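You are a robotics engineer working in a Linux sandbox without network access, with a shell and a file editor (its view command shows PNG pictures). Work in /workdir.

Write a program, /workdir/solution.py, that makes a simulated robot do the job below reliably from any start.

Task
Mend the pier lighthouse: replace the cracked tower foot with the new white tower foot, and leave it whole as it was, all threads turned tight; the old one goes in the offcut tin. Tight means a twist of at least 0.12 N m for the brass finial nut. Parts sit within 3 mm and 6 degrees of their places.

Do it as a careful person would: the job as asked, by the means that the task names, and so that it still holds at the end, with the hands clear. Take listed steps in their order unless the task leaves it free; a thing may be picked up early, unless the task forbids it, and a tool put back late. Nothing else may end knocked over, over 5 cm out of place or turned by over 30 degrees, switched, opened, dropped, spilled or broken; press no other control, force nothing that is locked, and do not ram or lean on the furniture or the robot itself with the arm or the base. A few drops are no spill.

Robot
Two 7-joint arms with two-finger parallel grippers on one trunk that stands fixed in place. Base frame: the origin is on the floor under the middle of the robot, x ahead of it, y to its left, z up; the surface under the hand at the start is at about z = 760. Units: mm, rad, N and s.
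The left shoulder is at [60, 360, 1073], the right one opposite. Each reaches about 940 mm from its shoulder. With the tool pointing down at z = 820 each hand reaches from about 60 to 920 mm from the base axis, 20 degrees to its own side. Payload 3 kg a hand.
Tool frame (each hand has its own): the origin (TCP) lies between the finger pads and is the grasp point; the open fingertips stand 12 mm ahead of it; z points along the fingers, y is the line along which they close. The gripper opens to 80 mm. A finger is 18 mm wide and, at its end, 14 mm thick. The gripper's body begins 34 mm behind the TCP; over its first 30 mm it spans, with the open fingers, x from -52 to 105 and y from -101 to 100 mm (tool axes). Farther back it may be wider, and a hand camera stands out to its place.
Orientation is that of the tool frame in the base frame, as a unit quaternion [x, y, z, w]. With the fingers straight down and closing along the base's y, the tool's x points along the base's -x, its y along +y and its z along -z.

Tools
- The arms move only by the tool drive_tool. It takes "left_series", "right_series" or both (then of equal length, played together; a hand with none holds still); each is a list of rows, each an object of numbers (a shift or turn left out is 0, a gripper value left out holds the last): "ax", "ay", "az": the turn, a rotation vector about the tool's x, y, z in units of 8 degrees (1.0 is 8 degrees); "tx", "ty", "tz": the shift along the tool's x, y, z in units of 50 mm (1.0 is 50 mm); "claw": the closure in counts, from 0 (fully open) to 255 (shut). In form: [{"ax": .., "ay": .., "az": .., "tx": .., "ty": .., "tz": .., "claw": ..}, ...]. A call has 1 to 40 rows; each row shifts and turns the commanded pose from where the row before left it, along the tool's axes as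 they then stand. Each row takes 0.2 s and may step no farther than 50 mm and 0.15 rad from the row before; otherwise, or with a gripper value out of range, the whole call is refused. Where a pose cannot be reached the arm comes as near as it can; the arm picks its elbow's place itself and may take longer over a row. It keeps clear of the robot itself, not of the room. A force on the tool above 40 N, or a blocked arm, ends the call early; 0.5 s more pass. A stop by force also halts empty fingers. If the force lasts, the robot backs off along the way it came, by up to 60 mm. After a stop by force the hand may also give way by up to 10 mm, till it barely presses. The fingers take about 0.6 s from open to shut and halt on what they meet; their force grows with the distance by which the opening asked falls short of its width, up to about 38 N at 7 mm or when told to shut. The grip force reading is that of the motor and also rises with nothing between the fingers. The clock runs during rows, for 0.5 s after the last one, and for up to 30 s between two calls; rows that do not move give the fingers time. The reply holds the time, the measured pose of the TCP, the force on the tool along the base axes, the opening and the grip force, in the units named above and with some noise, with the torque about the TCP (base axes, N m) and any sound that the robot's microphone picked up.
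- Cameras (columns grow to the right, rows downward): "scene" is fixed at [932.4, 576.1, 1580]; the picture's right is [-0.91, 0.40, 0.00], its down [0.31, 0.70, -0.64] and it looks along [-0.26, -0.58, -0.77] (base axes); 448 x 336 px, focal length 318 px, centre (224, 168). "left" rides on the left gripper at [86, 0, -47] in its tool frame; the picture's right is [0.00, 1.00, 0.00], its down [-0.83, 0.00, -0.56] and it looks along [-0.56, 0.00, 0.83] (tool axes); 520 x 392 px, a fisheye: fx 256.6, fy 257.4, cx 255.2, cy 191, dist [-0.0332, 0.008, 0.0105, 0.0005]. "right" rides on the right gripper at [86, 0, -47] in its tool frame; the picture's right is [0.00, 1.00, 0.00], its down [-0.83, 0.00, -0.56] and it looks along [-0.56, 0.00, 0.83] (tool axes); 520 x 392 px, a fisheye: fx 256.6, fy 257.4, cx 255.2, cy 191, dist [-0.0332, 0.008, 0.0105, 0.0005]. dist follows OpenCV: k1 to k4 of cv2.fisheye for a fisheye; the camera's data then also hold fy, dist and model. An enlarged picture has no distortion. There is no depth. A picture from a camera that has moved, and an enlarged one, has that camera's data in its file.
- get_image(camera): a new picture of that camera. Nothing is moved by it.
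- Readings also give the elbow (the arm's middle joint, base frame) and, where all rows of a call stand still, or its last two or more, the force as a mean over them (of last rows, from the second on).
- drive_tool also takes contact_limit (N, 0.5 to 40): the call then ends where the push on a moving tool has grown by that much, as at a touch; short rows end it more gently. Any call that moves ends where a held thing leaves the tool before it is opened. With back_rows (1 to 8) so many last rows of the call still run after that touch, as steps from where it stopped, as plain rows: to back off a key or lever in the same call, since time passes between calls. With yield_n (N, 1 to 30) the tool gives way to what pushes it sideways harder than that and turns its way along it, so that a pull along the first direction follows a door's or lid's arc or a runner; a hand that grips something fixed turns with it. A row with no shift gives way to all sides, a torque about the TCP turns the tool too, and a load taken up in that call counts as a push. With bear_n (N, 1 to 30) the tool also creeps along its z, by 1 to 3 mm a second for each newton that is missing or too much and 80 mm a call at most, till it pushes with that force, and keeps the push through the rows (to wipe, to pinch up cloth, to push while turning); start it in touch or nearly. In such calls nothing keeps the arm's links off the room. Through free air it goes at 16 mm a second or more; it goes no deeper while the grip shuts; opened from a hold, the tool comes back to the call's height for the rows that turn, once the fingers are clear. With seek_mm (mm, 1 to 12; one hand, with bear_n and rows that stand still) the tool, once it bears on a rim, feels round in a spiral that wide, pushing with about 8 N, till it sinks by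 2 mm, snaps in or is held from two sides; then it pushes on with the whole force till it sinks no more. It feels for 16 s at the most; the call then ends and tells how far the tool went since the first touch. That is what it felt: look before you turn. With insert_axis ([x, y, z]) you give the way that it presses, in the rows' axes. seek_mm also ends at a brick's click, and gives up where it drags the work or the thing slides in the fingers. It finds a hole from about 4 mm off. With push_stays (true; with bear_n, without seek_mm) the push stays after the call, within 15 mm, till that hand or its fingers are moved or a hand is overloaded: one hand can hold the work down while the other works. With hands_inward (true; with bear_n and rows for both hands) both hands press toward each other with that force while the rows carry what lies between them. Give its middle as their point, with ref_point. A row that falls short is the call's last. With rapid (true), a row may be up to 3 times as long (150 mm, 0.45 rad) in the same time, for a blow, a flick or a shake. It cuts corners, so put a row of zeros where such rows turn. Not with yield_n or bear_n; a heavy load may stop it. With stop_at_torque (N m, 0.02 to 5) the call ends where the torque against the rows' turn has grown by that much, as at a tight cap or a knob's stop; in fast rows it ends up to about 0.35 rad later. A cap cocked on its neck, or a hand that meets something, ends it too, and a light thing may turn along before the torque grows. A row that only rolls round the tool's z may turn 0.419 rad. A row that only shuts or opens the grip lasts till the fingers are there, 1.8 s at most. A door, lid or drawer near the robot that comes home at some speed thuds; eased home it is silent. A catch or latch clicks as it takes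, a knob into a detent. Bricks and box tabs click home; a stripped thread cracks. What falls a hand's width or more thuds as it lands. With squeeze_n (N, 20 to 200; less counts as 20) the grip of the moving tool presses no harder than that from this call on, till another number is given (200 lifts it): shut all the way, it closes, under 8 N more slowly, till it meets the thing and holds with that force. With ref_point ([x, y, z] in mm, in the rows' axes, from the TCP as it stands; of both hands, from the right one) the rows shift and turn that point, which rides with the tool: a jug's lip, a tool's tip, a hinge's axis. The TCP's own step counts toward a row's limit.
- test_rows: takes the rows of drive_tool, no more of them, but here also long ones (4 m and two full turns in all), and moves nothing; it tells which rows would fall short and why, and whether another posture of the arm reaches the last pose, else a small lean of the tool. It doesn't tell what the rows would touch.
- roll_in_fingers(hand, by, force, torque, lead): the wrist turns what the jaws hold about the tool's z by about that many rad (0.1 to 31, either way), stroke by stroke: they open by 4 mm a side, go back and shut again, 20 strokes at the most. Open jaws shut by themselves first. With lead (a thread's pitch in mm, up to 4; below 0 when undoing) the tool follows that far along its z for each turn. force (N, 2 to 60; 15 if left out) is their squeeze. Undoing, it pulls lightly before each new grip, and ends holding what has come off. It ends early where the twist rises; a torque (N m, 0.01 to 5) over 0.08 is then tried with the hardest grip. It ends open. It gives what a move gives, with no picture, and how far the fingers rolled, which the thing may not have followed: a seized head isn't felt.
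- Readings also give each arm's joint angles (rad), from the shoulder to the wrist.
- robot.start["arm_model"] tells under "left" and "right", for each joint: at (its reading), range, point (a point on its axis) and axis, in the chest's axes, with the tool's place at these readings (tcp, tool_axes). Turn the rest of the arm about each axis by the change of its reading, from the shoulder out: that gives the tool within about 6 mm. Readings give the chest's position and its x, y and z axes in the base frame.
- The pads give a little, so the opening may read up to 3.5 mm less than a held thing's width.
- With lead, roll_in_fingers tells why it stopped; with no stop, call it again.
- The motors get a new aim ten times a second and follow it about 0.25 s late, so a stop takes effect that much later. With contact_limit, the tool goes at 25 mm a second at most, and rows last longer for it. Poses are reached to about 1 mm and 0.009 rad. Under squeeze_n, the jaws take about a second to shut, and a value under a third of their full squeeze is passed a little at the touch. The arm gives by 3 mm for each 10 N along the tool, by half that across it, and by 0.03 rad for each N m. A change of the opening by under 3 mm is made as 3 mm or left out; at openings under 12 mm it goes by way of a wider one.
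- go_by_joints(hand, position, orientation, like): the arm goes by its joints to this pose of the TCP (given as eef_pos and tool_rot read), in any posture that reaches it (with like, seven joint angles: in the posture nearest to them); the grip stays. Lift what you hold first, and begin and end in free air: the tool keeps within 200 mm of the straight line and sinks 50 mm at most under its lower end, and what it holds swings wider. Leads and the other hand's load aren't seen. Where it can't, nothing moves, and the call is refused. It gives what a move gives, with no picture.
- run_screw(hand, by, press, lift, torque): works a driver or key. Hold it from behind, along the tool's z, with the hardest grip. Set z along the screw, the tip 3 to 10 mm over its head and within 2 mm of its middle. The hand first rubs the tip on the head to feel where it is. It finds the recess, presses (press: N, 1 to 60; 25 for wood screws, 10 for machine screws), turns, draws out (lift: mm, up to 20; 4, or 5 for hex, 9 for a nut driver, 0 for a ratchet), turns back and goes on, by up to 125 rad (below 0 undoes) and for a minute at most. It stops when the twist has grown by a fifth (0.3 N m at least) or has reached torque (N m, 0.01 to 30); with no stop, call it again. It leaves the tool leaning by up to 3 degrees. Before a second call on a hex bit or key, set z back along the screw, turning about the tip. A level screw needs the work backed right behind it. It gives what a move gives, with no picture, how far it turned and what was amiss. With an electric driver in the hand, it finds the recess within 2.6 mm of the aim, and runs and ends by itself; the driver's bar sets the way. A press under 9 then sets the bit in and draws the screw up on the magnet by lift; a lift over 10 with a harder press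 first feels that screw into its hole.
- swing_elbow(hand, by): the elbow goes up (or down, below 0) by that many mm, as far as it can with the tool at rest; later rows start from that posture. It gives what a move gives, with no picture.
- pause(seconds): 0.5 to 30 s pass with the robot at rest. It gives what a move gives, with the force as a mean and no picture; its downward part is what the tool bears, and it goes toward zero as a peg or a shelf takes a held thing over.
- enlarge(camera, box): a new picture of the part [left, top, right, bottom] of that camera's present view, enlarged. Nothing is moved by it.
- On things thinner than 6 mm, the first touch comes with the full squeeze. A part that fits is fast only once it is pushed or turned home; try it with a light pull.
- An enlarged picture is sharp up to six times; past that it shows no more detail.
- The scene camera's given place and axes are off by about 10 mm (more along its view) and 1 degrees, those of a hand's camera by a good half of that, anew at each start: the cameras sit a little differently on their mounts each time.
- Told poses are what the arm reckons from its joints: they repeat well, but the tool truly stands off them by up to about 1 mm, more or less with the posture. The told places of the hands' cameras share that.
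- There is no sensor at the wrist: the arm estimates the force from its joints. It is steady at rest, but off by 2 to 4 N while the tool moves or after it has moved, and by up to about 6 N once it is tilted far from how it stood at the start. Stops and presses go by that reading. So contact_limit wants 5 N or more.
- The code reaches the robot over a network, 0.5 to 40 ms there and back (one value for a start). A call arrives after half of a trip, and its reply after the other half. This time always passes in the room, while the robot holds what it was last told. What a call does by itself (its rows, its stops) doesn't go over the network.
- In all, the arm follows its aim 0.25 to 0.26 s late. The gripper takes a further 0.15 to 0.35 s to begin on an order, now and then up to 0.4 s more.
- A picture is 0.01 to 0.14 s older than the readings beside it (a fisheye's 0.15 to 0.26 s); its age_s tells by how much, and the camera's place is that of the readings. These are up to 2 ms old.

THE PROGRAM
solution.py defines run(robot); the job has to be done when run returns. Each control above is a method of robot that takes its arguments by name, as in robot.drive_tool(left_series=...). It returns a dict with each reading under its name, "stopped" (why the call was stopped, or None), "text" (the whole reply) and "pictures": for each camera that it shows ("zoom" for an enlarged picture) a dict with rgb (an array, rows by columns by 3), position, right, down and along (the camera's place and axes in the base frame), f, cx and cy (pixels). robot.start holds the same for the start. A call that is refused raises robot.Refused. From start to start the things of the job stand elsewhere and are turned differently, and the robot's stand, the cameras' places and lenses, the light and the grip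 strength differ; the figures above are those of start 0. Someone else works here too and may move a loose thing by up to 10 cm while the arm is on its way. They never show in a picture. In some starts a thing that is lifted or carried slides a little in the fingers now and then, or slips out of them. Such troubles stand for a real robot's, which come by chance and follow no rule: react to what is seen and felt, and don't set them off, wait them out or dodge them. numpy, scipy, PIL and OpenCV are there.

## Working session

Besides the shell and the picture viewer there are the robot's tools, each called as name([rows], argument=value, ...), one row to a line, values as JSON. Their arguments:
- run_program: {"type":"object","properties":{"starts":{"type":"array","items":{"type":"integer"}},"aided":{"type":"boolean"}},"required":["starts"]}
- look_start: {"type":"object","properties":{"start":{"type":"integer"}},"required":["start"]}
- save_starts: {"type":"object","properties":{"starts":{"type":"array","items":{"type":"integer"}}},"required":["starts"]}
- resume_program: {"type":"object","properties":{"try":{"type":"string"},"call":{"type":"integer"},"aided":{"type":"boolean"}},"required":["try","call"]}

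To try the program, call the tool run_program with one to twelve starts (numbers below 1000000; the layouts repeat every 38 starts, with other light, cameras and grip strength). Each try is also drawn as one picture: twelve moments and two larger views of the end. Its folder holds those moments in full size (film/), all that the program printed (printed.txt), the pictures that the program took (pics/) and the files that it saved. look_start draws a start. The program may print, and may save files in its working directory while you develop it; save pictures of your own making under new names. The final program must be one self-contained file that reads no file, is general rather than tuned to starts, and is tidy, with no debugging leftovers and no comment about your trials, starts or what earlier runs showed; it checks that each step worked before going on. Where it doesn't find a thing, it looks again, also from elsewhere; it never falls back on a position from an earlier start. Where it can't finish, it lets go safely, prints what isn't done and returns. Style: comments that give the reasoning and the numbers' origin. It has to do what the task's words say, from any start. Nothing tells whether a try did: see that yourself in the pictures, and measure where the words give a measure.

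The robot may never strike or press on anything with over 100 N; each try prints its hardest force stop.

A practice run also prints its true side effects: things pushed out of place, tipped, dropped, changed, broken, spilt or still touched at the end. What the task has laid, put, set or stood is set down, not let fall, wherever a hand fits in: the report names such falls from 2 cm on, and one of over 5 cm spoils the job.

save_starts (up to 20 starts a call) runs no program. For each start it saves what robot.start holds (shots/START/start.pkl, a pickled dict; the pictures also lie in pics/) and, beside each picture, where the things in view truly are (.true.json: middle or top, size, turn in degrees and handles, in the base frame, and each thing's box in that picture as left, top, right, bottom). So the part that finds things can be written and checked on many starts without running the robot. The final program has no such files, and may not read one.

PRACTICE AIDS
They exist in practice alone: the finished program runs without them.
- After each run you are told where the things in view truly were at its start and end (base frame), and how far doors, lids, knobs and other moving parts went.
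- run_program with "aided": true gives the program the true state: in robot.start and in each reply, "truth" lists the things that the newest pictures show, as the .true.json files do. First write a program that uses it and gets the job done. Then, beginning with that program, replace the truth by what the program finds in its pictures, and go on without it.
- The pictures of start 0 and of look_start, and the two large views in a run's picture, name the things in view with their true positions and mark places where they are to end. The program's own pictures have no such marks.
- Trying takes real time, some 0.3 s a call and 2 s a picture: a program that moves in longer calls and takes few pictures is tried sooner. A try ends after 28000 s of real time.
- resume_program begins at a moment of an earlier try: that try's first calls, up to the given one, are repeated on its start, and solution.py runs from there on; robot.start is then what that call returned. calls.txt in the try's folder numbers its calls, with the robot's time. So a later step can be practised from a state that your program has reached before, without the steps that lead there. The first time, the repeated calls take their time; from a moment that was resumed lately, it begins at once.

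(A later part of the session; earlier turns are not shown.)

View /workdir/v/a.png

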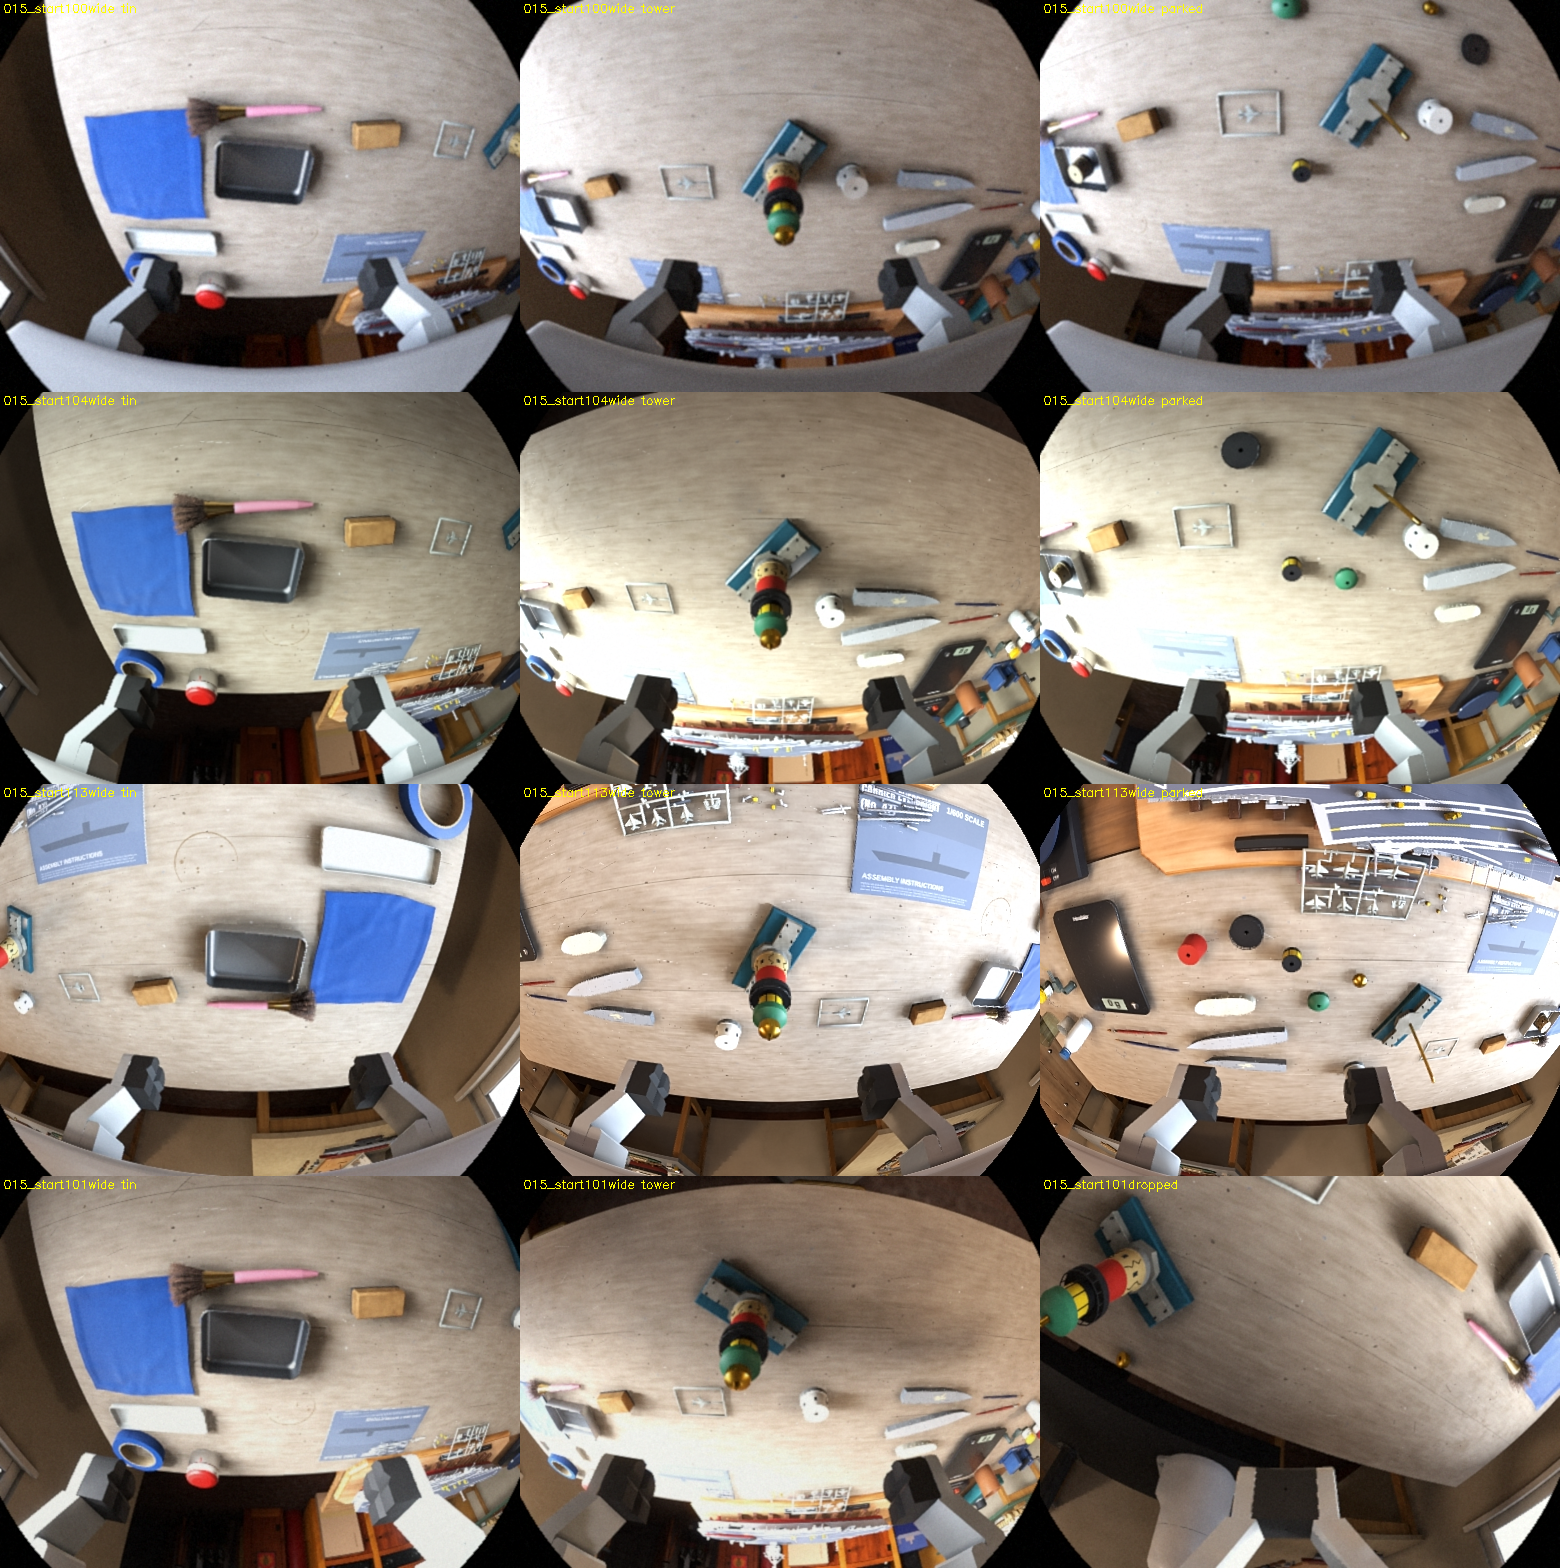

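```bash
cd /workdir && ls runs/015_start101 runs/015_start100; grep -v '^$' runs/015_start100/printed.txt | cut -c1-220 | head -80
```

```text
runs/015_start100:
calls.txt
film
film.png
log.pkl
pics
printed.txt
solution.py

runs/015_start101:
calls.txt
film
film.png
log.pkl
pics
printed.txt
solution.py
 40  35.6 undo0 [-0.3  0.5  0.1] [613.7 -80.6 910.1] 19.2 [897.0, 917.0] rel -77.0 | pier [613.0, -80.0] -31.0
 46  45.3 undo1 [-0.8   0.1  -0.75] [614.4 -78.9 910.6] 19.2 [897.0, 917.0] rel -147.0 | pier [614.0, -79.0] -30.0
 52  55.2 undo2 [-0.4  0.2 -0.6] [614.2 -79.  911.4] 19.2 [898.0, 918.0] rel 146.0 | pier [614.0, -79.0] -30.0
 58  65.1 undo3 [0.5  0.4  0.25] [614.4 -78.7 912. ] 19.2 [898.0, 918.0] rel 79.0 | pier [614.0, -78.0] -30.0
 64  75.2 undo4 [ 0.1 -0.4 -0.4] [614.4 -78.3 912.4] 19.2 [899.0, 919.0] rel 11.0 | pier [614.0, -78.0] -29.0
 70  85.0 undo5 [-0.3   0.    0.15] [614.9 -77.7 913.3] 19.2 [900.0, 920.0] rel -57.0 | pier [615.0, -77.0] -29.0
 76  94.9 undo6 [-0.5  0.1  0.4] [615.  -77.7 914.1] 19.2 [900.0, 920.0] rel -122.0 | pier [615.0, -78.0] -30.0
 82 105.0 undo7 [-0.1  -0.4  -0.05] [614.9 -77.6 914.2] 19.2 [900.0, 921.0] rel 170.0 | pier [615.0, -78.0] -30.0
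 88 114.8 undo8 [ 0.  -0.9 -0.4] [614.7 -78.4 914.3] 19.2 [901.0, 921.0] rel 103.0 | pier [615.0, -78.0] -30.0
   left -0.10000000000002274
 99 128.0 parked finial nut [480.    0.  773.5] 239.99999999999997 0.9311047035316181 [481.   1.] | pier [615.0, -78.0] -30.0
 99 128.0 rod yaw 0.0 0.0 | pier [615.0, -78.0] -30.0
  ! 102 test_rows 8, 9, 10, 11 (row 4: joint 2, 7 at its end (1 is at the shoulder); short by 20.0 mm and 0.262 rad; another posture of the arm reaches the last pose)'} None
110 145.5 off roof -0.8999999999999773 32.9 32.9 | pier [615.0, -78.0] -30.0
   left -0.2999999999999545
118 156.0 parked roof [ 500.  -180.   775.5] 0.0 0.6781372011293472 [ 500. -180.] | pier [615.0, -78.0] -30.0
128 168.1 off lantern 0.7000000000000455 25.1 25.1 | pier [615.0, -78.0] -30.0
  ** SLID 131 lantern [-2.29 -0.09  2.78] 3 25.1
   left 2.7999999999999545
136 179.1 parked lantern [ 720. -160.  783.] 315.0 0.8516859208841605 [ 721. -160.] | pier [615.0, -78.0] -30.0
146 193.1 off gallery 0.2999999999999545 45.1 45.1 | pier [615.0, -78.0] -30.0
   left 0.6000000000000227
154 203.8 parked gallery [520.   80.  775.5] 14.999999999999998 0.9728706198007545 [520.  81.] | pier [615.0, -78.0] -30.0
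164 218.9 off red tower top 0.6000000000000227 33.5 33.5 | pier [615.0, -78.0] -30.0
  ** SLID 167 red tower top [-0.85 -0.1   1.94] 0 33.5
   left 1.7000000000000455
172 228.8 parked red tower top [ 440. -120.  784.] 344.99999999999994 0.8099781012188184 [ 440. -119.] | pier [615.0, -78.0] -30.0
182 245.1 off cracked foot -0.7000000000000455 40.8 40.8 | pier [614.0, -78.0] -30.0
  ** SLID 190 cracked foot [0.72 0.39 2.59] 0 40.0
   left 4.600000000000023
197 262.6 tin 1.0550396012497154 180.0 [ 702. -560.] | pier [614.0, -78.0] -30.0
  ! 199 test_rows , 11, 12, 13 (row 2: joint 5, 6 at its end (1 is at the shoulder); short by 30.0 mm and 0.244 rad; another posture of the arm reaches the last pose)'} None
  ! 200 test_rows , 11, 12, 13 (row 3: joint 5, 6 at its end (1 is at the shoulder); short by 29.0 mm and 0.227 rad; another posture of the arm reaches the last pose)'} None
  ! 201 test_rows , 6, 7, 8, 9 (row 3: joint 5, 6 at its end (1 is at the shoulder); short by 18.0 mm and 0.192 rad; another posture of the arm reaches the last pose)'} None
  ! 202 test_rows , 12, 13, 14 (row 2: joint 5, 6 at its end (1 is at the shoulder); short by 15.0 mm and 0.262 rad; another posture of the arm reaches the last pose)'} None
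  ! 205 go_by_joints {} None
222 285.0 pick new foot [628.  22. 790.] 105.0 0.5485775195961893 0.10000000000002274 40.8 [628.  22.] | pier [614.0, -78.0] -30.0
  ! 224 test_rows short': 'row 3, 4, 5, 6, 7, 8, 9, 10 (row 3: the arm is stretched; short by 10.0 mm and 0.175 rad; another posture of the arm reaches the last pose)'} None
  ! 225 test_rows , 16, 17, 18 (row 10: joint 2, 7 at its end (1 is at the shoulder); short by 4.0 mm and 0.157 rad; another posture of the arm reaches the last pose)'} None
231 293.5 held new foot [-0.4 -0.1] -0.2999999999999545 0 40.8 | pier [614.0, -78.0] -30.0
   enter -0.2999999999999545 [613.8 -77.4 926.7]
237 304.8 seated 0.2999999999999545 | pier [614.0, -78.0] -30.0
251 318.5 pick red tower top [ 440. -119.  784.] 344.99999999999994 0.0 -0.20000000000004547 33.8 [ 440. -119.] | pier [614.0, -78.0] -30.0
256 323.9 held red tower top [0.4 0.4] 0.5 0 33.8 | pier [614.0, -78.0] -30.0
   enter 1.0 [614.  -77.9 922. ]
260 331.2 seated -0.39999999999997726 | pier [614.0, -78.0] -30.0
274 345.4 pick gallery [520.   81.  775.5] 14.999999999999998 0.33315477413273564 1.1000000000000227 45.1 [521.  81.] | pier [614.0, -78.0] -30.0
279 350.5 held gallery [ 0.6 -0.3] -0.8999999999999773 0 45.1 | pier [614.0, -78.0] -30.0
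   enter -0.2999999999999545 [613.4 -77.7 912.2]
285 358.9 seated 0.5 | pier [614.0, -78.0] -30.0
299 371.8 pick lantern [ 721. -160.  783.] 315.0 0.0419189673141284 0.2999999999999545 25.1 [ 721. -159.] | pier [614.0, -78.0] -30.0
304 377.8 held lantern [-0.8 -0.1] -3.6000000000000227 4 25.1 | pier [614.0, -78.0] -30.0
  ** SLID 304 lantern [-1.87 -0.12  3.18] 4 25.1
   enter -0.10000000000002274 [614.9 -77.8 919.9]
310 386.2 seated 2.7999999999999545 | pier [614.0, -78.0] -30.0
324 399.4 pick roof [ 500.  -180.   775.5] 330.0 0.15707963267948946 -0.2999999999999545 33.2 [ 500. -180.] | pier [614.0, -78.0] -30.0
329 404.9 held roof [-1.  -0.2] -0.7000000000000455 1 33.2 | pier [614.0, -78.0] -30.0
   enter 0.6000000000000227 [614.4 -77.9 913.1]
337 414.0 seated -0.10000000000002274 | pier [614.0, -78.0] -30.0
351 430.9 pick finial nut [481.    1.  773.5] 239.99999999999997 0.26517483046287227 -0.6000000000000227 19.2 [481.   1.] | pier [614.0, -78.0] -30.0
356 435.9 held finial nut [-0.9 -0.6] -0.7000000000000455 0 19.2 | pier [614.0, -78.0] -30.0
   enter 4.0 [613.9 -77.4 914.5]
368 452.5 do0 [ 0.7  0.  -0.6] [613.5 -77.6 914. ] 18.9 [900.0, 920.0] rel 169.0 | pier [613.0, -78.0] -30.0
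374 463.4 do1 [ 0.4   0.2  -0.15] [612.5 -78.3 913.2] 19.2 [900.0, 920.0] rel -123.0 | pier [612.0, -78.0] -30.0
380 474.6 do2 [ 0.1 -0.8 -0.1] [612.2 -78.3 912.4] 18.9 [899.0, 919.0] rel -56.0 | pier [612.0, -78.0] -29.0
386 485.5 do3 [-0.5   0.1  -0.35] [611.3 -78.6 911.5] 19.2 [898.0, 918.0] rel 18.0 | pier [611.0, -79.0] -30.0
392 496.3 do4 [ 0.4  0.1 -0.1] [610.6 -79.9 911.5] 19.2 [898.0, 918.0] rel 86.0 | pier [611.0, -79.0] -30.0
398 507.7 do5 [ 0.3   0.1  -0.45] [611.2 -78.7 910.3] 19.2 [897.0, 917.0] rel 156.0 | pier [611.0, -78.0] -31.0
404 519.5 do6 [ 0.   0.1 -0.4] [610.6 -79.  909.7] 19.2 [896.0, 916.0] rel -137.0 | pier [611.0, -79.0] -31.0
455 550.0 snug1 [(-15, 0, 909.2), (-16, 0, 909.1), (-16, 0, 909.1), (-16, 0, 909.0), (-16, 0, 908.8), (-15, 0, 908.8), (-14, 0, 908.6), (0, 0, 908.2), (0, -1, 907.9), (0, -1, 908.1), (-1, -3, 908.0), (0, -5, 908.3)] rel 
```

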